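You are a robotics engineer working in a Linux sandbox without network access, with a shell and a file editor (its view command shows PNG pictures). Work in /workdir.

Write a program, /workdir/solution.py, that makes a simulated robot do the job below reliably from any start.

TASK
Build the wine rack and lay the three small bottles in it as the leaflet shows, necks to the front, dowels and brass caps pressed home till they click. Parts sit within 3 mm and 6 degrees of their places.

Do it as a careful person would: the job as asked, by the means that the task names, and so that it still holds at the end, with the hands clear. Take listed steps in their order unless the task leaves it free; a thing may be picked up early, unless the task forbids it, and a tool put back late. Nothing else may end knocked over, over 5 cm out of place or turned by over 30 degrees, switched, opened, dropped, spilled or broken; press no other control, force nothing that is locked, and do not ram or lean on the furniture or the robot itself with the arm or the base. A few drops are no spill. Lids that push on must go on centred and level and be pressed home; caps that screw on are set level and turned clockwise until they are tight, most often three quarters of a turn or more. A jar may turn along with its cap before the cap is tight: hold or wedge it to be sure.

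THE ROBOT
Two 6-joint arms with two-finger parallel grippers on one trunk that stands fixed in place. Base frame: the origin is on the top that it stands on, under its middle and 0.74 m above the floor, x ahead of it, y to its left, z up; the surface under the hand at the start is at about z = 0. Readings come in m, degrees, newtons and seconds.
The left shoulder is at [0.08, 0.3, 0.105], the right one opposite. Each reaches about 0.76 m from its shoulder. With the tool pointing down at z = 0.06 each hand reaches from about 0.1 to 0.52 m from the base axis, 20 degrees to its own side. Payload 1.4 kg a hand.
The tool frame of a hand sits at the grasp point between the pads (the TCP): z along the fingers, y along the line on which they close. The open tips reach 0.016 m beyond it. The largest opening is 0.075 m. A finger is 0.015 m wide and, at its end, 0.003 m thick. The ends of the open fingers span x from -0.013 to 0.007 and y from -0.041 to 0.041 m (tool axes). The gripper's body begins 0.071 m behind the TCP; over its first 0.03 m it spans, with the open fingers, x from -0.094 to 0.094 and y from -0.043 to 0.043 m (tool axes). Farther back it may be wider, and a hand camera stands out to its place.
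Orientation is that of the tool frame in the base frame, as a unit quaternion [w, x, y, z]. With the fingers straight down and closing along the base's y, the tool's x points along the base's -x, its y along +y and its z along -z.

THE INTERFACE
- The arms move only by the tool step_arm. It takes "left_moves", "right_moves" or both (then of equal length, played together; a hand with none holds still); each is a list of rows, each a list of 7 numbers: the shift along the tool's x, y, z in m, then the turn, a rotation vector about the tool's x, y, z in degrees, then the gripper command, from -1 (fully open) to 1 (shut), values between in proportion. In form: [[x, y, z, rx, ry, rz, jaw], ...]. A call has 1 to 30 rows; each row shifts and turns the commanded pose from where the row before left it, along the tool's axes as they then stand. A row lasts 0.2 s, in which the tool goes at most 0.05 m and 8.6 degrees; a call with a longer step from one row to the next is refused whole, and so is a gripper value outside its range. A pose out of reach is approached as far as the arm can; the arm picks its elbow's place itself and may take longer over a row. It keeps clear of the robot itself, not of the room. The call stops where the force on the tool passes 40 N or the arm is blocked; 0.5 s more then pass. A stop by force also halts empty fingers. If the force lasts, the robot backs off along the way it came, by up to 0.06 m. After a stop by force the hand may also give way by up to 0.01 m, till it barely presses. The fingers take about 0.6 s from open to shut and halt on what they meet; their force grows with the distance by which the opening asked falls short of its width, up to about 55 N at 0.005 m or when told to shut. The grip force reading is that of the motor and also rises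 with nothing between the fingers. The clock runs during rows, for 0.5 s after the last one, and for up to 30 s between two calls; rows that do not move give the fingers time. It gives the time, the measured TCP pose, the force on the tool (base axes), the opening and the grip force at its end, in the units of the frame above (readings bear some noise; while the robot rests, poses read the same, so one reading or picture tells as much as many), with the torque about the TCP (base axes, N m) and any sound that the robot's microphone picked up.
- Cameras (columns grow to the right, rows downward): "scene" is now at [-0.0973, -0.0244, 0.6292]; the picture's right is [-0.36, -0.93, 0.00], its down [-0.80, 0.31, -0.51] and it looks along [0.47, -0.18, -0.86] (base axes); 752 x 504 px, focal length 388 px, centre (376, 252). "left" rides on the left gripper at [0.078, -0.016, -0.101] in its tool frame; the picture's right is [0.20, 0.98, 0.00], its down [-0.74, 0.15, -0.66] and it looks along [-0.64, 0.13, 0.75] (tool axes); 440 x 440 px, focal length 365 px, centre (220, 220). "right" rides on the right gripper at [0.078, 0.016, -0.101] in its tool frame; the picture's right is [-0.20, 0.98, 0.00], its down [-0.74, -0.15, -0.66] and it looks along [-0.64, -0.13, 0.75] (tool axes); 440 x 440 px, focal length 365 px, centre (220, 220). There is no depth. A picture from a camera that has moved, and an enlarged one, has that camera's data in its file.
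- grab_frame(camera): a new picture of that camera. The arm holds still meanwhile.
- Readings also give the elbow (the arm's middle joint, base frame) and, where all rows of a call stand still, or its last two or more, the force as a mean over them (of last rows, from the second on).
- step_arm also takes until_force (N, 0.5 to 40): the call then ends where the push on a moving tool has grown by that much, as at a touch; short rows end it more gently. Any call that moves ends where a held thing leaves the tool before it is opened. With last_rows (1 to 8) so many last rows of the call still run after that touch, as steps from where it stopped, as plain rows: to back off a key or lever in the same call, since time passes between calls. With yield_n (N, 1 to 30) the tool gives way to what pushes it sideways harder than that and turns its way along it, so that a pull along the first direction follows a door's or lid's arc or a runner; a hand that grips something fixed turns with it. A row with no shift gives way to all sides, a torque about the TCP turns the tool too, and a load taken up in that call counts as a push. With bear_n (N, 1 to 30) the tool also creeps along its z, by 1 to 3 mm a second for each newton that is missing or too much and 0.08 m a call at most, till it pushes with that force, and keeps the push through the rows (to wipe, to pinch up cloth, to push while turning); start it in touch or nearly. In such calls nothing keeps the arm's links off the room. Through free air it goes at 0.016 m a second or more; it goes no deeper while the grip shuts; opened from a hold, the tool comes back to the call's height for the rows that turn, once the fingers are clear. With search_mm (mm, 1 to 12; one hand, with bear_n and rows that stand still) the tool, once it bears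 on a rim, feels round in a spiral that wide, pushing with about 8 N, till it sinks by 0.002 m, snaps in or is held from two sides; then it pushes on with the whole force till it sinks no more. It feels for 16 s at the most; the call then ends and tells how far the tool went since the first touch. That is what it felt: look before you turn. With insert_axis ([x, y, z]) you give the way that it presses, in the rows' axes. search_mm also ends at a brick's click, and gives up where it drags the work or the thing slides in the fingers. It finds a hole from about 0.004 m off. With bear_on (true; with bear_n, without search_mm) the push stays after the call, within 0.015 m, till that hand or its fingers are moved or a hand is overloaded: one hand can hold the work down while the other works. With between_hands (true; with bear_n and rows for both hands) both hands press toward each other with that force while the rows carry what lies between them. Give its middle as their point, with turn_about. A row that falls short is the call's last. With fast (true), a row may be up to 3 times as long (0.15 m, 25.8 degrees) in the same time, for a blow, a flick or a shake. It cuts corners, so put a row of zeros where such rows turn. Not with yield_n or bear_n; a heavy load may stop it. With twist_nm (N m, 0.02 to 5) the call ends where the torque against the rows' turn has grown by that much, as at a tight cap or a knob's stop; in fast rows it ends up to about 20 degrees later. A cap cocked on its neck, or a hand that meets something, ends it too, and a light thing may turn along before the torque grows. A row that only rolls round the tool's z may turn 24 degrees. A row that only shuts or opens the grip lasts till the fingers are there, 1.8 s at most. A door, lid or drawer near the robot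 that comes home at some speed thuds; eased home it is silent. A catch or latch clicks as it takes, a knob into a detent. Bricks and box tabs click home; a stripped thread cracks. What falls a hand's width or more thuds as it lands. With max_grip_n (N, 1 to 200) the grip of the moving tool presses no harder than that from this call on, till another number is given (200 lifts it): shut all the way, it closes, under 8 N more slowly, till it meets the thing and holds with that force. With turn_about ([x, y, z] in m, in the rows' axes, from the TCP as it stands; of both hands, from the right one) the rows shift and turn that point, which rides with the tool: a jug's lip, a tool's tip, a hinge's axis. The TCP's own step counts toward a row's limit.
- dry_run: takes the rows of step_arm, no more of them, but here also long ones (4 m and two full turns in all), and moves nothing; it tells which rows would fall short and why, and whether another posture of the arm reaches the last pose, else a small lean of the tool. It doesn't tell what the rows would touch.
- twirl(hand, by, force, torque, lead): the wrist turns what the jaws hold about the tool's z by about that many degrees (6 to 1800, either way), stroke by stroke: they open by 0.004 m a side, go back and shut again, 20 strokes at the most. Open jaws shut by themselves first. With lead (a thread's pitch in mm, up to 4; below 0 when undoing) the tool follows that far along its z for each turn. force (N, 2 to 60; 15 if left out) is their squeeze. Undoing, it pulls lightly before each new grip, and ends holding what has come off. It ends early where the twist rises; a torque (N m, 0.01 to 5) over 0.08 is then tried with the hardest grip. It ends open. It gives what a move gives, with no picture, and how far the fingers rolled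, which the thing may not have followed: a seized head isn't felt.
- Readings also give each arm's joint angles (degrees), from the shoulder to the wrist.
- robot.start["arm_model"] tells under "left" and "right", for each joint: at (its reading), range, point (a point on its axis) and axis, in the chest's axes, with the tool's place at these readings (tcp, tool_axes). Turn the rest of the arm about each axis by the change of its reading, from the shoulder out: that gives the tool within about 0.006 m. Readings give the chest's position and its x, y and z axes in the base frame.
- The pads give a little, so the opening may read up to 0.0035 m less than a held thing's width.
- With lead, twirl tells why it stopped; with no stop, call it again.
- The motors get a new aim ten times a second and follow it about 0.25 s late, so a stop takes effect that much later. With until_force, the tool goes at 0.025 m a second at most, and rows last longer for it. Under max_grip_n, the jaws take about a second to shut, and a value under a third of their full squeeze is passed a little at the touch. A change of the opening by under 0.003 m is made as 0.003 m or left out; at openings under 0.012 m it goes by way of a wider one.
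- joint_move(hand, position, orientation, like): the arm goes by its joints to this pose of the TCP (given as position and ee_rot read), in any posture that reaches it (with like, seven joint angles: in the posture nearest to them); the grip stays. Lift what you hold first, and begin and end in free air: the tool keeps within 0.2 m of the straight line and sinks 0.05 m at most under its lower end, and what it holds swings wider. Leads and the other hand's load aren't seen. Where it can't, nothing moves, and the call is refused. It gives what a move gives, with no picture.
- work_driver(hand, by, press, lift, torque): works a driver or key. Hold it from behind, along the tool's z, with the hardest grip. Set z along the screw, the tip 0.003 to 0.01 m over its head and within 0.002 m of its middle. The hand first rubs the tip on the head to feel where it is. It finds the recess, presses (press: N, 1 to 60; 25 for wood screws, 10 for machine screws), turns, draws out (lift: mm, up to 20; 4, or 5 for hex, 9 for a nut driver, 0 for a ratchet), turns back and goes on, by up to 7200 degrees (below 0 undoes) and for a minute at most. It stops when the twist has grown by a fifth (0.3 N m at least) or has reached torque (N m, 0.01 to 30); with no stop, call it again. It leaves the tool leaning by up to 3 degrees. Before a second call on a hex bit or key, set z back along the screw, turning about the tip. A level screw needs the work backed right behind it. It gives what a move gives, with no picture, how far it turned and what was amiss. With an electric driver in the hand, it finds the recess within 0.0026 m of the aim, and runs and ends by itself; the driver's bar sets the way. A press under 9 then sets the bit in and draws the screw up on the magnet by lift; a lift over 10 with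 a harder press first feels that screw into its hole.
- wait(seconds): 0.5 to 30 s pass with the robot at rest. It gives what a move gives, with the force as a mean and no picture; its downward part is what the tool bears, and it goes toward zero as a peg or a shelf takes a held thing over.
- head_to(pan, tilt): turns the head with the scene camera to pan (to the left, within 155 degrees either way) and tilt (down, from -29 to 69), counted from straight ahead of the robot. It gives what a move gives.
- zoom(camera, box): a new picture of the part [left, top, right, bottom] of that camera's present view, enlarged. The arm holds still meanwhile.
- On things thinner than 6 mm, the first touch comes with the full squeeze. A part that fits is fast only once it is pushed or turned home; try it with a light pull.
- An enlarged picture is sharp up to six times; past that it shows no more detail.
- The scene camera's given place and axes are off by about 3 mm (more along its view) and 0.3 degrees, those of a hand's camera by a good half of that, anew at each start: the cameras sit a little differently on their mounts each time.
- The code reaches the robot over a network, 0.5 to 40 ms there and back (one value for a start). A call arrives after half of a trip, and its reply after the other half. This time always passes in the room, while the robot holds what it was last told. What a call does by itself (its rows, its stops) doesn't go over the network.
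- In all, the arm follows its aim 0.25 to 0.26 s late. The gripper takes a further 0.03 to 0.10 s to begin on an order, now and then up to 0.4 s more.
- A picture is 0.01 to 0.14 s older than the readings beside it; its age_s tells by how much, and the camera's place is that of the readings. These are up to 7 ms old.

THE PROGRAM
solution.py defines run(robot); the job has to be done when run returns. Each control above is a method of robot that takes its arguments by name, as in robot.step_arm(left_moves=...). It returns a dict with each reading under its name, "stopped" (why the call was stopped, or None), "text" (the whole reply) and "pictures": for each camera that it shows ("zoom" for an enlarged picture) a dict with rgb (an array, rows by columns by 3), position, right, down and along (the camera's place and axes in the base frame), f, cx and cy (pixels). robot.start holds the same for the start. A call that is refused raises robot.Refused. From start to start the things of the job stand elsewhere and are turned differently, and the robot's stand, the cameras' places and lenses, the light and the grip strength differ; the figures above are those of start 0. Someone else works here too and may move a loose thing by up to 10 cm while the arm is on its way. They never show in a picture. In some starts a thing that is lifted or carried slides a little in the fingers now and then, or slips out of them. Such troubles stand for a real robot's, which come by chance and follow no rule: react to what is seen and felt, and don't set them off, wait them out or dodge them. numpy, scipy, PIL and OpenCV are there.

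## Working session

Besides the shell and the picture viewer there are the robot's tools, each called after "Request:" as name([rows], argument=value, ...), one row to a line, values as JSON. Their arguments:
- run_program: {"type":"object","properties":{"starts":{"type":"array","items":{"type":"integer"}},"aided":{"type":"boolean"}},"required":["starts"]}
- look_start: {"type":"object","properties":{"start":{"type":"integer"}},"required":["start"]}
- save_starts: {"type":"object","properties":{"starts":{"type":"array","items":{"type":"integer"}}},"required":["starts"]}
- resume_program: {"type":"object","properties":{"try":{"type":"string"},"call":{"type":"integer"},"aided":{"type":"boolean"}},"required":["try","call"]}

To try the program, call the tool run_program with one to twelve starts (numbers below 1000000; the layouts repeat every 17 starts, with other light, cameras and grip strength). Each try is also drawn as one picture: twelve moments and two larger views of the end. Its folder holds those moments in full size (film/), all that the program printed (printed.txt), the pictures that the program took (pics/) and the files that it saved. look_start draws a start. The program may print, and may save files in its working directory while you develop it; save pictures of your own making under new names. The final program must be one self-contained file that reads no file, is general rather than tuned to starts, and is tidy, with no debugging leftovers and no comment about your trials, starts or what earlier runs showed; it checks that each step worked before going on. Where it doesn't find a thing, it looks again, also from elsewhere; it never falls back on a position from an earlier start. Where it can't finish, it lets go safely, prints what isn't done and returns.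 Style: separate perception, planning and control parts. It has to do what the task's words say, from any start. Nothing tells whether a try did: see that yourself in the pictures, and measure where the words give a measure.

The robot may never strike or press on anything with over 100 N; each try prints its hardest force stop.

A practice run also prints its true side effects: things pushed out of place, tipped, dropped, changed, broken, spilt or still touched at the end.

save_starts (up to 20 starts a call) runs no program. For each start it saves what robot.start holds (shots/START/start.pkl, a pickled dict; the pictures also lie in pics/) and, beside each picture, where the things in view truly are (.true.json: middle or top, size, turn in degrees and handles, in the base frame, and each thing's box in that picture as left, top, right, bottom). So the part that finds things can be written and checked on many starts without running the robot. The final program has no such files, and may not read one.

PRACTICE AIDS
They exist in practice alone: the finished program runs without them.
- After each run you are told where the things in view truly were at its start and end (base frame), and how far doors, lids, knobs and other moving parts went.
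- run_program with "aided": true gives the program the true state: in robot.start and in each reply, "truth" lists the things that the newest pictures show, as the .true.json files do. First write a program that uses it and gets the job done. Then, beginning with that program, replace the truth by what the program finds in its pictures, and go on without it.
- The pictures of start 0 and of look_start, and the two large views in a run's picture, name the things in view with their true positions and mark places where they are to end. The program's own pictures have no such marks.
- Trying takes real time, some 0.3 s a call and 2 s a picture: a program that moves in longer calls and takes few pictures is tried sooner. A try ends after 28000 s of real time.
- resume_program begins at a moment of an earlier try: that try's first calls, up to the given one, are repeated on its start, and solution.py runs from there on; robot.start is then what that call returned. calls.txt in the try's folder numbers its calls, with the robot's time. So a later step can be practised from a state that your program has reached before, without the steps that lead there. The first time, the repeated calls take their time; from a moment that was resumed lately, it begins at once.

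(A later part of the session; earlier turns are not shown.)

Request:
run_program(starts=[0])

```text
start 0: the program ran to its end; ended at 80 s after 59 calls; force stops 0; side effects: none; picture: runs/008_start0/film.png
truly, at the start (base frame, m): limestone plinth middle [0.203, -0.131, 0.008], turned -17.0 degrees; rack post middle [0.263, 0.218, 0.051], turned -90.0 degrees; rack post middle [0.263, 0.156, 0.051], turned -90.0 degrees; rack post middle [0.263, 0.094, 0.051], turned -90.0 degrees; rack post middle [0.371, -0.019, 0.042], turned 98.0 degrees; two bottle back rail middle [0.313, 0.125, 0.019], turned -90.0 degrees; two bottle neck rail middle [0.361, 0.125, 0.025], turned -90.0 degrees; one bottle back rail middle [0.409, 0.125, 0.019], turned -90.0 degrees; one bottle neck rail middle [0.457, 0.125, 0.025], turned -90.0 degrees; small merlot bottle middle [0.375, -0.425, 0.043], turned -90.0 degrees; small chardonnay bottle middle [0.375, -0.345, 0.043], turned -90.0 degrees; beech dowel middle [0.212, 0.218, 0.035], turned -90.0 degrees; brass post cap middle [0.206, -0.335, 0.02], turned -15.0 degrees; beech dowel middle [0.212, 0.156, 0.035], turned -90.0 degrees; beech dowel middle [0.212, 0.094, 0.035], turned -90.0 degrees; beech dowel middle [0.212, 0.032, 0.035], turned -90.0 degrees
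truly, at the end (base frame, m): limestone plinth middle [0.203, -0.145, 0.008], turned -23.0 degrees; rack post middle [0.263, 0.218, 0.051], turned -90.0 degrees; rack post middle [0.263, 0.156, 0.051], turned -90.0 degrees; rack post middle [0.263, 0.094, 0.051], turned -90.0 degrees; rack post middle [0.371, -0.019, 0.042], turned 98.0 degrees; two bottle back rail middle [0.313, 0.125, 0.019], turned -90.0 degrees; two bottle neck rail middle [0.361, 0.125, 0.025], turned -90.0 degrees; one bottle back rail middle [0.409, 0.125, 0.019], turned -90.0 degrees; one bottle neck rail middle [0.457, 0.125, 0.025], turned -90.0 degrees; small merlot bottle middle [0.375, -0.425, 0.043], turned -90.0 degrees; small rose bottle middle [0.375, -0.505, 0.043], turned -90.0 degrees; small chardonnay bottle middle [0.375, -0.345, 0.043], turned -90.0 degrees; beech dowel middle [0.212, 0.218, 0.035], turned -90.0 degrees; brass post cap middle [0.206, -0.335, 0.02], turned -15.0 degrees; beech dowel middle [0.212, 0.156, 0.035], turned -90.0 degrees; brass post cap middle [0.223, -0.394, 0.02], turned -90.0 degrees
-1 0.0748 0.0
-0.5 0.0567 0.1
0.1 0.0338 0.2
0.4 0.0227 0.1
0.7 0.0116 0.2
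1 0.0 42.5
[20, 0, 0, 0, 0, 20] [[-0.3, 0.3, 0.6, 1.0, -0.6, -1.7], [-0.3, 0.3, 0.6, 1.0, -0.6, -0.6], [-0.3, 0.3, 0.6, 1.0, -0.6, -0.6]]
[20, 0, 0, 0, 0, 20] [[0.4, 0.6, 0.2, 0.9, -0.2, 1.5], [0.4, 0.6, 0.2, 0.9, -0.1, 0.9], [0.4, 0.6, 0.2, 0.9, -0.1, 0.9]]
[0, 15, -15, 0, 25, 0] [[0.4, -1.2, 2.2, 0.5, -1.8, 0.7], [0.4, -1.1, 2.1, 0.5, -0.5, 0.7], [0.4, -1.1, 2.1, 0.5, -0.5, 0.7]]
[0, 15, -15, 0, 25, 0] [[0.3, 1.1, -1.1, 0.2, 1.7, 0.7], [0.3, 1.1, -1.0, 0.2, 0.7, 0.7], [0.3, 1.1, -1.0, 0.2, 0.7, 0.7]]
[0, 0, 0, -25, 0, 0] [[0.4, 1.0, -0.5, 1.3, 0.6, 0.7], [0.3, 1.0, -0.5, 1.0, 0.6, 0.7], [0.3, 1.0, -0.5, 1.0, 0.6, 0.7]]
[0, 0, 0, -25, 0, 0] [[0.3, 1.0, -0.4, -2.2, 0.6, 0.5], [0.3, 1.0, -0.4, -1.4, 0.6, 0.5], [0.3, 1.0, -0.4, -1.4, 0.6, 0.5]]
[0.3128, -0.055, 0.034] [1.4, -0.2, 3.8]
[0.3082, -0.0794, 0.0188] [5.7, 8.0, -0.2]
[0.3142, -0.0903, 0.0228] [4.9, 10.0, 0.3]
[0.327, -0.113, 0.0288] [6.1, 10.2, 1.5]
[0.3266, -0.1536, 0.0304] [5.9, 7.7, 3.2]
[0.315, -0.1972, 0.0222] [5.4, 4.1, 0.0]
```

```bash
cd /workdir; ls; ls dev; wc -l dev/*.py
```

```text
dev
layouts.txt
mont.py
pics
runs
shots
solution.py
start0
E5.npy
a4.py
base.py
c1.py
c2.py
c3.py
c4.py
cal_006_start0.pkl
cal_006_start17.pkl
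e1.py
e2.py
e3.py
e4.py
e5.py
kin.py
kin0.py
lib0.py
logger.py
m1.py
m2.py
meas.py
parts.py
shapes.py
view.py
ws.py
   17 dev/a4.py
   48 dev/base.py
   38 dev/c1.py
    6 dev/c2.py
   27 dev/c3.py
   33 dev/c4.py
   26 dev/e1.py
   28 dev/e2.py
   31 dev/e3.py
   27 dev/e4.py
   34 dev/e5.py
   75 dev/kin.py
   17 dev/kin0.py
   17 dev/lib0.py
   22 dev/logger.py
   29 dev/m1.py
   54 dev/m2.py
   31 dev/meas.py
   16 dev/parts.py
  149 dev/shapes.py
  152 dev/view.py
   16 dev/ws.py
  893 total
```

```bash
cd /workdir; cat dev/kin.py dev/shapes.py dev/parts.py
```

```text
import numpy as np
from scipy.spatial.transform import Rotation

SIDE = {"left": 1.0, "right": -1.0}
JOINT_LOW = np.radians([-148, -88, 2, -88, 2, -118])
JOINT_HIGH = np.radians([173, 118, 175, 88, 178, 118])


def rot(axis, angle):
    return Rotation.from_rotvec(np.asarray(axis, float) * angle).as_matrix()


def pose(R=np.eye(3), p=(0, 0, 0)):
    T = np.eye(4)
    T[:3, :3], T[:3, 3] = R, p
    return T


def inv(T):
    return pose(T[:3, :3].T, -T[:3, :3].T @ T[:3, 3])


REF = np.radians([0, 0, 90, 90, 90, 0])


def chain(hand):
    s = SIDE[hand]
    pts = np.array([[.06, .3 * s, .064], [.08, .3 * s, .105], [.08, .3 * s, .369], [.325, .3 * s, .429], [.325, .3 * s, .355], [.325, .3 * s, .3197]])
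    axs = np.array([[0, 0, -s], [0, 1, 0], [0, 1, 0], [0, 1, 0], [s, 0, 0], [0, 0, s]], float)
    return pts, axs, pose(np.diag([-1., 1, -1]), [.281, .3 * s, .1887])


def fk(hand, q, full=False):
    pts, axs, tool = chain(hand)
    T = np.eye(4)
    P, A = [], []
    for p, a, d in zip(pts, axs, np.asarray(q) - REF):
        P.append(T[:3, :3] @ p + T[:3, 3]); A.append(T[:3, :3] @ a)
        R = rot(a, d)
        T = T @ pose(R, p - R @ p)
    T = T @ tool
    return (T, np.array(P), np.array(A)) if full else T


def ik(hand, T):
    s = SIDE[hand]
    x, z = T[:3, 0], T[:3, 2]
    w = T[:3, 3] - .1663 * z - .044 * x - [.06, .3 * s, .105]
    az = np.arctan2(w[1], w[0])
    R = rot([0, 0, 1], -az) @ T[:3, :3]
    zl = R[:, 2]
    roll = np.arcsin(np.clip(zl[1], -1, 1))
    pitch = np.arctan2(-zl[0], -zl[2])
    M = (rot([0, 1, 0], pitch) @ rot([1, 0, 0], roll)).T @ R @ np.diag([-1., 1, -1])
    twist = np.arctan2(M[1, 0], M[0, 0])
    r = np.hypot(w[0], w[1]) - .02 + .074 * np.sin(pitch)
    h = w[2] + .074 * np.cos(pitch)
    a, b = .264, np.hypot(.245, .06)
    c = (r * r + h * h - a * a - b * b) / (2 * a * b)
    if abs(c) > 1:
        return None
    bend = np.arccos(c)
    q2 = np.arctan2(r, h) - np.arctan2(b * np.sin(bend), a + b * np.cos(bend))
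    q3 = bend + np.arctan2(.06, .245)
    return np.array([-s * az, q2, q3, pitch + np.pi - q2 - q3, np.pi / 2 + s * roll, s * twist])


def margin(q):
    if q is None: return -9
    return min((q - JOINT_LOW).min(), (JOINT_HIGH - q).min())


def tool_rot(heading, tilt):
    """Fingers lean outward along the heading by tilt (radians); the jaws close level."""
    return rot([0, 0, 1], heading) @ rot([0, 1, 0], -tilt) @ np.diag([-1., 1, -1])
MM = 0.001


def apply(T, X):
    return np.asarray(X) @ T[:3, :3].T + T[:3, 3]


def unit(v):
    v = np.asarray(v, float)
    return v / np.maximum(np.linalg.norm(v, axis=-1, keepdims=True), 1e-12)


def shift(x=0.0, y=0.0, z=0.0):
    return pose(p=(x, y, z))


def twist(v):
    """The pose of a small motion: three shifts and a rotation vector."""
    return pose(cv2.Rodrigues(np.asarray(v[3:6], float))[0], v[:3])


def untwist(T):
    return np.r_[T[:3, 3], Rotation.from_matrix(T[:3, :3]).as_rotvec()]


def line_samples(a, b, step):
    a, b = np.asarray(a, float), np.asarray(b, float)
    n = max(1, int(round(np.linalg.norm(b - a) / step)))
    k = (np.arange(n)[:, None] + 0.5) / n
    return a + (b - a) * k, np.tile(unit(b - a), (n, 1))


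def circle_samples(centre, radius, step):
    n = max(12, int(round(2 * np.pi * radius / step)))
    a = (np.arange(n) + 0.5) * 2 * np.pi / n
    out = np.c_[np.cos(a), np.sin(a), np.zeros(n)]
    return np.asarray(centre) + radius * out, np.c_[-out[:, 1], out[:, 0], out[:, 2]], out


class Shape:
    """A solid made of boxes (low, high) and upright cylinders (radius, bottom, top)."""
    boxes = ()
    cylinders = ()

    def hides(self, eye, X, slack=0.5 * MM):
        """Which of the points X the solid covers as seen from the eye (own frame)."""
        d = eye - X
        d = np.where(np.abs(d) < 1e-9, 1e-9, d)
        hit = np.zeros(len(X), bool)
        for low, high in self.boxes:
            a, b = (np.add(low, slack) - X) / d, (np.subtract(high, slack) - X) / d
            hit |= np.maximum(np.minimum(a, b).max(1), 0) < np.minimum(np.maximum(a, b).min(1), 1)
        for radius, bottom, top in self.cylinders:
            dd, dx = (d[:, :2] ** 2).sum(1), (d[:, :2] * X[:, :2]).sum(1)
            root = np.sqrt(np.maximum(dx * dx - dd * ((X[:, :2] ** 2).sum(1) - (radius - slack) ** 2), 0))
            a, b = (bottom + slack - X[:, 2]) / d[:, 2], (top - slack - X[:, 2]) / d[:, 2]
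            hit |= (np.maximum(np.maximum((-dx - root) / dd, np.minimum(a, b)), 0)
                    < np.minimum(np.minimum((-dx + root) / dd, np.maximum(a, b)), 1))
        return hit

    def distance(self, X):
        """Signed distance of points (own frame) from the solid."""
        best = np.full(X.shape[:-1], np.inf)
        gaps = [np.maximum(np.asarray(low) - X, X - np.asarray(high)) for low, high in self.boxes]
        gaps += [np.stack([np.hypot(X[..., 0], X[..., 1]) - r, np.maximum(a - X[..., 2], X[..., 2] - b)], -1)
                 for r, a, b in self.cylinders]
        for gap in gaps:
            best = np.minimum(best, np.linalg.norm(np.maximum(gap, 0), axis=-1) + np.minimum(gap.max(-1), 0))
        return best

    def outline(self, eye, step):
        """Visible edge points, their tangents and their weights (own frame)."""
        X, D, W = zip(*self.edges(eye, step))
        W = np.concatenate([np.full(len(x), w) for x, w in zip(X, W)])
        X, D = np.concatenate(X), np.concatenate(D)
        seen = ~self.hides(eye, X)
        return X[seen], D[seen], W[seen]


class Turned(Shape):
    """A body of revolution about z; its profile is a list of (radius, z, weight as a crease) in mm."""

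    def __init__(self, profile, cylinders):
        self.profile = np.array(profile, float) * [MM, MM, 1]
        self.cylinders = np.array(cylinders, float) * MM
        side = np.diff(self.profile[:, :2], axis=0)
        self.normals = unit(np.c_[side[:, 1], -side[:, 0]])
        self.radius, self.length = self.profile[:, 0].max(), self.profile[:, 1].max()
        self.low, self.high = np.array([-self.radius, -self.radius, 0]), np.array([self.radius, self.radius, self.length])

    def edges(self, eye, step):
        reach, bearing = np.hypot(eye[0], eye[1]) + 1e-9, np.arctan2(eye[1], eye[0])
        for (r0, z0, _), (r1, z1, _), (nr, nz) in zip(self.profile, self.profile[1:], self.normals):
            c = (nr * r0 - nz * (eye[2] - z0)) / (nr * reach) if abs(nr) > 1e-6 else 2
            if abs(c) < 1 and np.hypot(r1 - r0, z1 - z0) > 0.4 * step:
                for a in bearing + np.arccos(c) * np.array([-1, 1]):
                    u = np.array([np.cos(a), np.sin(a)])
                    yield *line_samples([*(r0 * u), z0], [*(r1 * u), z1], step), 1.0
        for (r, z, crease), below, above in zip(self.profile[1:-1], self.normals, self.normals[1:]):
            X, D, out = circle_samples([0, 0, z], r, step)
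            sight = unit(eye - X)
            view = np.c_[(sight * out).sum(1), sight[:, 2]]
            a, b = view @ below > 0, view @ above > 0
            if below[0] * above[1] - below[1] * above[0] > 1e-6:
                yield X[a != b], D[a != b], 1.0
            if crease:
                yield X[a & b], D[a & b], crease


class Bar(Shape):
    """A side profile (x, z) drawn out along y, with upright holes (x, y, top, radius); all in mm."""

    def __init__(self, profile, width, boxes, holes=(), bottom=0.3):
        self.profile, self.half = np.array(profile, float) * MM, width / 2 * MM
        self.boxes = [([x0 * MM, -self.half, 0], [x1 * MM, self.half, top * MM]) for x0, x1, top in boxes]
        self.holes, self.bottom = np.array(holes, float).reshape(-1, 4) * MM, bottom
        (x0, _), (x1, top) = self.profile.min(0), self.profile.max(0)
        self.low, self.high = np.array([x0, -self.half, 0]), np.array([x1, self.half, top])

    def edges(self, eye, step):
        P = self.profile
        Q = np.roll(P, -1, axis=0)
        normal = unit(np.c_[Q[:, 1] - P[:, 1], P[:, 0] - Q[:, 0]])
        front = ((eye[[0, 2]] - P) * normal).sum(1) > 0
        for i, (p, q) in enumerate(zip(P, Q)):
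            for y in (-self.half, self.half):
                side = (eye[1] - y) * y > 0
                if side or front[i]:
                    weight = self.bottom if i == 0 and not front[0] else 0.6 if side and front[i] else 1.0
                    yield *line_samples([p[0], y, p[1]], [q[0], y, q[1]], step), weight
            if (front[i] or front[i - 1]) and normal[i] @ normal[i - 1] < 0.8:
                weight = self.bottom if i < 2 and not front[0] else 0.6 if front[i] and front[i - 1] else 1.0
                yield *line_samples([p[0], -self.half, p[1]], [p[0], self.half, p[1]], step), weight
        for x, y, top, radius in self.holes:
            if not 0 < eye[2] < top:
                yield *circle_samples([x, y, top if eye[2] > 0 else 0], radius, step * 0.6)[:2], 1.0


def rail_shape(height, notches, depth, radius, hole=6.5, pitch=95.0):
    top = [(110, 20)] + ([(70, 20), (70, height)] if height > 20 else [])
    half = np.arccos(1 - depth / radius)
    boxes, edge = [(-110, 110, min(20, height - depth))], 70 if height > 20 else 110
    for x in notches:
        top += [(x + radius * np.sin(a), height - depth + radius * (1 - np.cos(a))) for a in np.linspace(half, -half, 9)]
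        boxes.append((x + radius * np.sin(half), edge, height))
        edge = x - radius * np.sin(half)
    boxes.append((-70 if height > 20 else -110, edge, height))
    top += ([(-70, height), (-70, 20)] if height > 20 else []) + [(-110, 20)]
    return Bar([(-110, 0), (110, 0)] + top, 24, boxes, [(-pitch, 0, 20, hole), (pitch, 0, 20, hole)])
PLINTH_HOLES = np.array([(x, y, 16.0) for y in (60, -60) for x in (-95, 95)]) * MM
DOME = [(10.3 * np.cos(a) ** 0.93, 14.5 + 7.5 * np.sin(a) ** 0.93, 0) for a in np.linspace(0, np.pi / 2, 7)[:-1]]
SHAPES = {
    "plinth": Bar([(-115, 0), (115, 0), (115, 16), (-115, 16)], 160, [(-115, 115, 16)],
                  [(*(hole / MM), 6.3) for hole in PLINTH_HOLES]),
    "low back rail": rail_shape(20, [37, -37], 13, 27),
    "low neck rail": rail_shape(32, [37, -37], 11, 13),
    "top back rail": rail_shape(20, [0], 13, 27),
    "top neck rail": rail_shape(32, [0], 11, 13),
    "dowel": Turned([(0, 0, 0), (4.4, 0, 0.5), (5.9, 1.5, 0), (5.9, 46.5, 0), (4.4, 48, 0.5), (0, 48, 0)], [(5.9, 1, 47)]),
    "post": Turned([(0, 0, 0), (12, 0, 1), (12, 49.7, 0.7), (6, 49.7, 0.4), (6, 81.1, 0.2), (4.1, 83, 0.4), (0, 83, 0)],
                   [(12, 0, 49.7), (6, 49, 82)]),
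    "cap": Turned([(0, 0, 0), (10.3, 0, 1), *DOME, (0, 22, 0)], [(10.3, 0, 15), (7, 14, 20)]),
    "bottle": Turned([(0, 0, 0), (23.5, 0, 0.3), (26, 3, 0), (26, 19, 0.6), (26, 26, 0.6), (26, 78.5, 0.6), (26, 89.5, 0.6), (26, 114, 0),
                      (12, 140, 0), (12, 152.5, 1), (12, 190, 0.6), (0, 190, 0)], [(26, 2, 114), (19, 113, 127), (12, 126, 190)]),
}
```

```bash
cd /workdir; cat dev/view.py dev/base.py dev/logger.py dev/meas.py dev/lib0.py
```

```text
class View:
    """A picture with its camera: T takes camera coordinates (right, down, along) to the base frame."""

    def __init__(self, picture):
        self.rgb = np.asarray(picture["rgb"])
        self.f, self.c = float(picture["f"]), np.array([picture["cx"], picture["cy"]], float) - 0.5
        u, _, vt = np.linalg.svd(np.c_[picture["right"], picture["down"], picture["along"]])
        self.T = pose(u @ vt, picture["position"])
        self.size = np.array(self.rgb.shape[1::-1])
        self.tone = np.log(self.rgb.astype(np.float32) + 14)
        self._slopes = {}

    def pixels(self, P):
        """Pixels of points given in camera coordinates."""
        return self.c + self.f * P[..., :2] / np.maximum(P[..., 2:], 1e-3)

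    def project(self, X):
        return self.pixels(apply(inv(self.T), X))

    def rays(self, uv):
        uv = np.asarray(uv, float)
        return np.concatenate([(uv - self.c) / self.f, np.ones_like(uv[..., :1])], -1) @ self.T[:3, :3].T

    def on_plane(self, uv, z):
        d = self.rays(uv)
        return self.T[:3, 3] + d * ((z - self.T[2, 3]) / d[..., 2:])

    def inside(self, uv, border=3):
        return ((uv >= border) & (uv <= self.size - 1 - border)).all(-1)

    def slopes(self, blur):
        """The colour gradients, scaled so that a step of height 1 gives 1."""
        if blur not in self._slopes:
            smooth = cv2.GaussianBlur(self.tone, (0, 0), blur)
            gain = np.sqrt(2 * np.pi * (blur ** 2 + 0.6)) / 8
            self._slopes[blur] = [cv2.Sobel(smooth, cv2.CV_32F, a, 1 - a, scale=gain) for a in (1, 0)]
        return self._slopes[blur]


def sample(image, uv):
    flat = np.ascontiguousarray(uv, np.float32).reshape(-1, 2)
    count = len(flat)
    flat = np.vstack([flat, np.zeros((-count % 1024 + (1024 if count == 0 else 0), 2), np.float32)]).reshape(-1, 1024, 2)
    out = cv2.remap(image, flat, None, cv2.INTER_LINEAR, borderMode=cv2.BORDER_REPLICATE)
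    return out.reshape(-1, *image.shape[2:])[:count].reshape(*np.shape(uv)[:-1], *image.shape[2:])


def contrast(view, uv, normal, blur):
    """The height of the colour step across edges with these normals, less what runs the other way."""
    gx, gy = (sample(g, uv) for g in view.slopes(blur))
    nx, ny = normal[..., :1], normal[..., 1:]
    across, along = gx * nx + gy * ny, gy * nx - gx * ny

    def size(g):
        mean = g.mean(-1)
        return np.sqrt(mean ** 2 + 3 * ((g - mean[..., None]) ** 2).sum(-1))
    return np.maximum(size(across) - size(along), 0)


def visible_edges(view, shape, M, others=(), spacing=5.0):
    """Edge points of a shape at M (camera frame) that the picture shows; others are (shape, pose) that may cover them."""
    eye = inv(M)[:3, 3]
    reach = np.linalg.norm(eye - np.clip(eye, shape.low, shape.high))
    X, D, W = shape.outline(eye, max(spacing * reach / view.f, np.max(shape.high - shape.low) / 150))
    P = apply(M, X)
    uv = view.pixels(P)
    keep = view.inside(uv) & (P[:, 2] > 0.02)
    for other, N in others:
        if keep.any():
            back = inv(N)
            keep[keep] = ~other.hides(back[:3, 3], apply(back, P[keep]), slack=other.slack)
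    X, P, uv, W = X[keep], P[keep], uv[keep], W[keep]
    along = (view.pixels(P + 1e-4 * D[keep] @ M[:3, :3].T) - uv) * P[:, 2:] / (1e-4 * view.f)
    W = W * np.clip(np.linalg.norm(along, axis=1) * 1.5, 0.1, 1)
    along = unit(along)
    return X, uv, np.c_[-along[:, 1], along[:, 0]], W


def match_edges(view, uv, normal, span):
    """For each edge point, the offset along its normal to the likeliest edge within span pixels, and its strength."""
    blur = 1.0 if span < 7 else 1.6 if span < 16 else 3.0
    offsets = np.linspace(-span, span, 2 * int(min(span * 1.5, 18)) + 1)
    along = np.c_[normal[:, 1], -normal[:, 0]]
    spots = uv[:, None] + offsets[None, :, None] * normal[:, None]
    c = sum(contrast(view, spots + k * blur * along[:, None], normal[:, None], blur) for k in (-1, 1)) / 2
    peak = (c[:, 1:-1] >= c[:, :-2]) & (c[:, 1:-1] > c[:, 2:])
    merit = peak * c[:, 1:-1] / (c[:, 1:-1] + 0.2) * np.exp(-0.8 * (offsets[1:-1] / span) ** 2)
    rows, best = np.arange(len(uv)), merit.argmax(1) + 1
    a, b, d = c[rows, best - 1], c[rows, best], c[rows, best + 1]
    fine = np.clip(0.5 * (a - d) / np.minimum(a - 2 * b + d, -1e-9), -0.5, 0.5)
    return offsets[best] + fine * (offsets[1] - offsets[0]), b * peak[rows, best - 1]


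def fit(model, sigma, spans, start=None, extra=None):
    """Fits parameters (prior: zero with spread sigma) so that model edges lie on picture edges.

    model(p) lists (view, shape, pose in the camera frame, what may cover it); spans are the search
    widths of the rounds in metres. Gives the parameters, their covariance and each entry's support.
    """
    sigma = np.asarray(sigma, float)
    p = np.zeros(len(sigma)) if start is None else np.array(start, float)
    info, support = np.diag(sigma ** -2), []
    for span in spans:
        found = []
        for view, shape, M, others in model(p):
            X, uv, normal, W = visible_edges(view, shape, M, others)
            scale = view.f / np.median(apply(M, X)[:, 2]) if len(X) else 1.0
            reach = max(span * scale, 2.5)
            offset, strength = match_edges(view, uv, normal, reach) if len(X) else (W, W)
            found.append((X, (uv * normal).sum(1) + offset, normal, W, strength ** 2 / (strength ** 2 + 0.08 ** 2),
                          np.full(len(X), reach), np.full(len(X), np.hypot(0.5, 0.12 * MM * scale))))

        def residuals(p):
            return np.concatenate([(view.pixels(apply(M, f[0])) * f[2]).sum(1) - f[1]
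                                   for (view, _, M, _), f in zip(model(p), found)])
        W, clear, reach, noise = (np.concatenate([f[k] for f in found]) for k in (3, 4, 5, 6))
        share = np.concatenate([np.full(len(f[0]), 1 / (1 + len(f[0]) / 40)) for f in found])
        r = residuals(p)
        J = np.stack([(residuals(p + 1e-5 * e) - r) / 1e-5 for e in np.eye(len(p))], 1)
        step = np.zeros(len(p))
        for tight in (0.6, 0.4, 0.25, 0.25):
            width = np.maximum(tight * reach, 1.5 * noise)
            w = W * clear * share / noise ** 2 / (1 + ((r + J @ step) / width) ** 2) ** 2
            info = J.T @ (J * w[:, None]) + np.diag(sigma ** -2)
            step = -np.linalg.solve(info, J.T @ (w * r) + p / sigma ** 2)
        p = p + step
        good = W * clear * np.exp(-0.5 * ((r + J @ step) / (2.5 * noise)) ** 2)
        cuts = np.cumsum([len(f[0]) for f in found])[:-1]
        support = [(g.sum() / max(w.sum(), 1e-9), w.sum()) for g, w in zip(np.split(good, cuts), np.split(W, cuts))]
    return p, np.linalg.inv(info), support


def edge_maps(view, blur):
    """How clearly an edge passes each pixel, for eight directions of its normal."""
    key = ("maps", blur)
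    if key not in view._slopes:
        gx, gy = view.slopes(blur)
        mx, my = gx.mean(-1), gy.mean(-1)
        cx, cy = gx - mx[..., None], gy - my[..., None]
        xx, xy, yy = mx * mx + 3 * (cx * cx).sum(-1), mx * my + 3 * (cx * cy).sum(-1), my * my + 3 * (cy * cy).sum(-1)
        maps = []
        for a in np.arange(8) * np.pi / 8:
            c, s = np.cos(a), np.sin(a)
            across = np.maximum(xx * c * c + 2 * xy * c * s + yy * s * s, 0)
            step = np.maximum(np.sqrt(across) - np.sqrt(np.maximum(xx + yy - across, 0)), 0) ** 2
            maps.append(step / (step + 0.1 ** 2))
        view._slopes[key] = np.array(maps, np.float32)
    return view._slopes[key]


def direction_bins(normal):
    return np.round(np.arctan2(normal[..., 1], normal[..., 0]) * 8 / np.pi).astype(int) % 8

def Tof(r, h):
    q = r[h + '_ee_rot']
    return pose(Rotation.from_quat([*q[1:], q[0]]).as_matrix(), r[h + '_position'])
def qof(r, h):
    return np.radians(np.delete(r[h + '_joint angles'], 2))
def proj(p, X):
    d = np.array(X) - np.array(p['position'])
    z = d @ np.array(p['along'])
    return np.stack([p['cx'] + p['f'] * (d @ np.array(p['right'])) / z, p['cy'] + p['f'] * (d @ np.array(p['down'])) / z], -1)
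class A:
    def __init__(s, robot, h):
        s.robot, s.h, s.jaw = robot, h, -1
        s.r = robot.start
        s.jm(fk(h, qof(robot.start, h)))
    def jm(s, T):
        q = Rotation.from_matrix(T[:3, :3]).as_quat()
        j = np.insert(np.degrees(ik(s.h, T)), 2, 0)
        s.r = s.robot.joint_move(hand=s.h, position=T[:3, 3].tolist(), orientation=[q[3], *q[:3]], like=j.tolist())
        s.cmd = T.copy()
        return s.r
    def play(s, Ts, **kw):
        rows = []
        for T in Ts:
            D = inv(s.cmd) @ T
            rows.append([*D[:3, 3], *np.degrees(Rotation.from_matrix(D[:3, :3]).as_rotvec()), s.jaw]); s.cmd = T
        for i in range(0, len(rows), 30):
            s.r = s.robot.step_arm(**{s.h + '_moves': rows[i:i + 30]}, **kw)
            if s.r['stopped'] or 'out of reach' in s.r['text']: print('STOP', s.r['stopped'], [l for l in s.r['text'].split('\n') if 'reach' in l]); break
        return s.r
    def goq(s, q, hold=3):
        q0 = ik(s.h, s.cmd)
        n = 1
        while True:
            Ts = [fk(s.h, q0 + (q - q0) * k / n) for k in range(n + 1)]
            if all(np.linalg.norm((inv(a) @ b)[:3, 3]) < .04 and Rotation.from_matrix((inv(a) @ b)[:3, :3]).magnitude() < .14 for a, b in zip(Ts, Ts[1:])): break
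            n += 1
        return s.play(Ts[1:] + [Ts[-1]] * hold)
    def go(s, T, hold=3): return s.goq(ik(s.h, T), hold)
    def line(s, T, step=.01, hold=2, **kw):
        D = inv(s.cmd) @ T; w = Rotation.from_matrix(D[:3, :3]).as_rotvec()
        n = int(max(np.linalg.norm(D[:3, 3]) / step, np.linalg.norm(w) / .1)) + 1
        return s.play([s.cmd @ pose(rot(w, k / n), D[:3, 3] * k / n) for k in range(1, n + 1)] + [T] * hold, **kw)
def zoom_at(robot, cam, p, X, k):
    u, v = proj(p, X); W, H = 2 * p['cx'], 2 * p['cy']
    w, h = round(W / k), round(H / k)
    l, t = int(np.clip(u - w / 2, 0, W - w)), int(np.clip(v - h / 2, 0, H - h))
    return robot.zoom(camera=cam, box=[l, t, l + w, t + h])

import pickle, cv2


class Logged:
    def __init__(self, robot):
        self._r, self.start, self.Refused, self.n = robot, robot.start, robot.Refused, 0
        self._f = open("log.pkl", "wb")
        self._put("start", {}, robot.start)

    def _put(self, name, kw, r):
        r = dict(r)
        r["pictures"] = {c: {k: v for k, v in p.items() if k != "rgb"} for c, p in r.get("pictures", {}).items()}
        pickle.dump((self.n, name, kw, r), self._f); self._f.flush()

    def __getattr__(self, name):
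        def call(**kw):
            r = getattr(self._r, name)(**kw)
            self.n += 1
            self._put(name, kw, r)
            return r
        return call
import json, numpy as np, cv2
from PIL import Image
def load(run,n,cam='zoom'):
    p=json.load(open(f'/workdir/runs/{run}/pics/{n:03d}_{cam}.json'))
    p={k:np.array(v) for k,v in p.items()}
    p['rgb']=np.array(Image.open(f'/workdir/runs/{run}/pics/{n:03d}_{cam}.png').convert('RGB'))
    return p
def rectify(p,O,U,V,nu,nv):
    g=np.array(O)+np.arange(nu)[None,:,None]*np.array(U)+np.arange(nv)[:,None,None]*np.array(V)
    d=g-p['position'];z=d@p['along']
    u=p['cx']+p['f']*(d@p['right'])/z-.5;v=p['cy']+p['f']*(d@p['down'])/z-.5
    return cv2.remap(p['rgb'],u.astype('f4'),v.astype('f4'),cv2.INTER_CUBIC)
def back(p,u,v,z):
    d=p['along']+(u-p['cx'])/p['f']*p['right']+(v-p['cy'])/p['f']*p['down']
    return p['position']+d*(z-p['position'][2])/d[2]
import pickle,glob,os
def readlog(run):
    d=glob.glob(f'/workdir/runs/{run}*')[0];out=[]
    f=open(d+'/log.pkl','rb')
    while True:
        try: out.append(pickle.load(f))
        except Exception: break
    files=[x for x in sorted(glob.glob(d+'/pics/*.png'),key=lambda s:(int(os.path.basename(s).split('_')[0]),s)) if not os.path.basename(x).startswith('000')]
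    k=0
    for n,name,kw,r in out[1:]:
        for c,p in r['pictures'].items():
            while k<len(files) and not files[k].endswith(f'_{c}.png'): k+=1
            if k<len(files): p['file']=files[k];k+=1
    return out
def pic(p):
    p=dict(p);p['rgb']=np.array(Image.open(p['file']).convert('RGB'));return p
import cv2
exec(open('/workdir/dev/kin.py').read()); exec(open('/workdir/dev/shapes.py').read()); exec(open('/workdir/dev/view.py').read())
from meas import *
Shape.slack=0.0
np.set_printoptions(precision=4,suppress=True,linewidth=170)
def flat(x,y,z,yaw): return pose(rot([0,0,1],yaw),[x,y,z])
def draw(view,entries,k=1):
    im=cv2.resize(view.rgb,None,fx=k,fy=k,interpolation=cv2.INTER_CUBIC)
    for v,shape,M,others in entries:
        if v is view:
            for u in visible_edges(v,shape,M,others,spacing=6/k)[1]:
                u=np.round((u+.5)*k-.5).astype(int); im[u[1],u[0]]=(0,255,255)
    return im
def plinth_shape(hx=95,hy=60,r=6.3):
    return Bar([(-115,0),(115,0),(115,16),(-115,16)],160,[(-115,115,16)],[(a*hx,b*hy,16,r) for a in(-1,1) for b in(-1,1)])
exec(open('/workdir/dev/parts.py').read())
exec(open('/workdir/dev/base.py').read())
```

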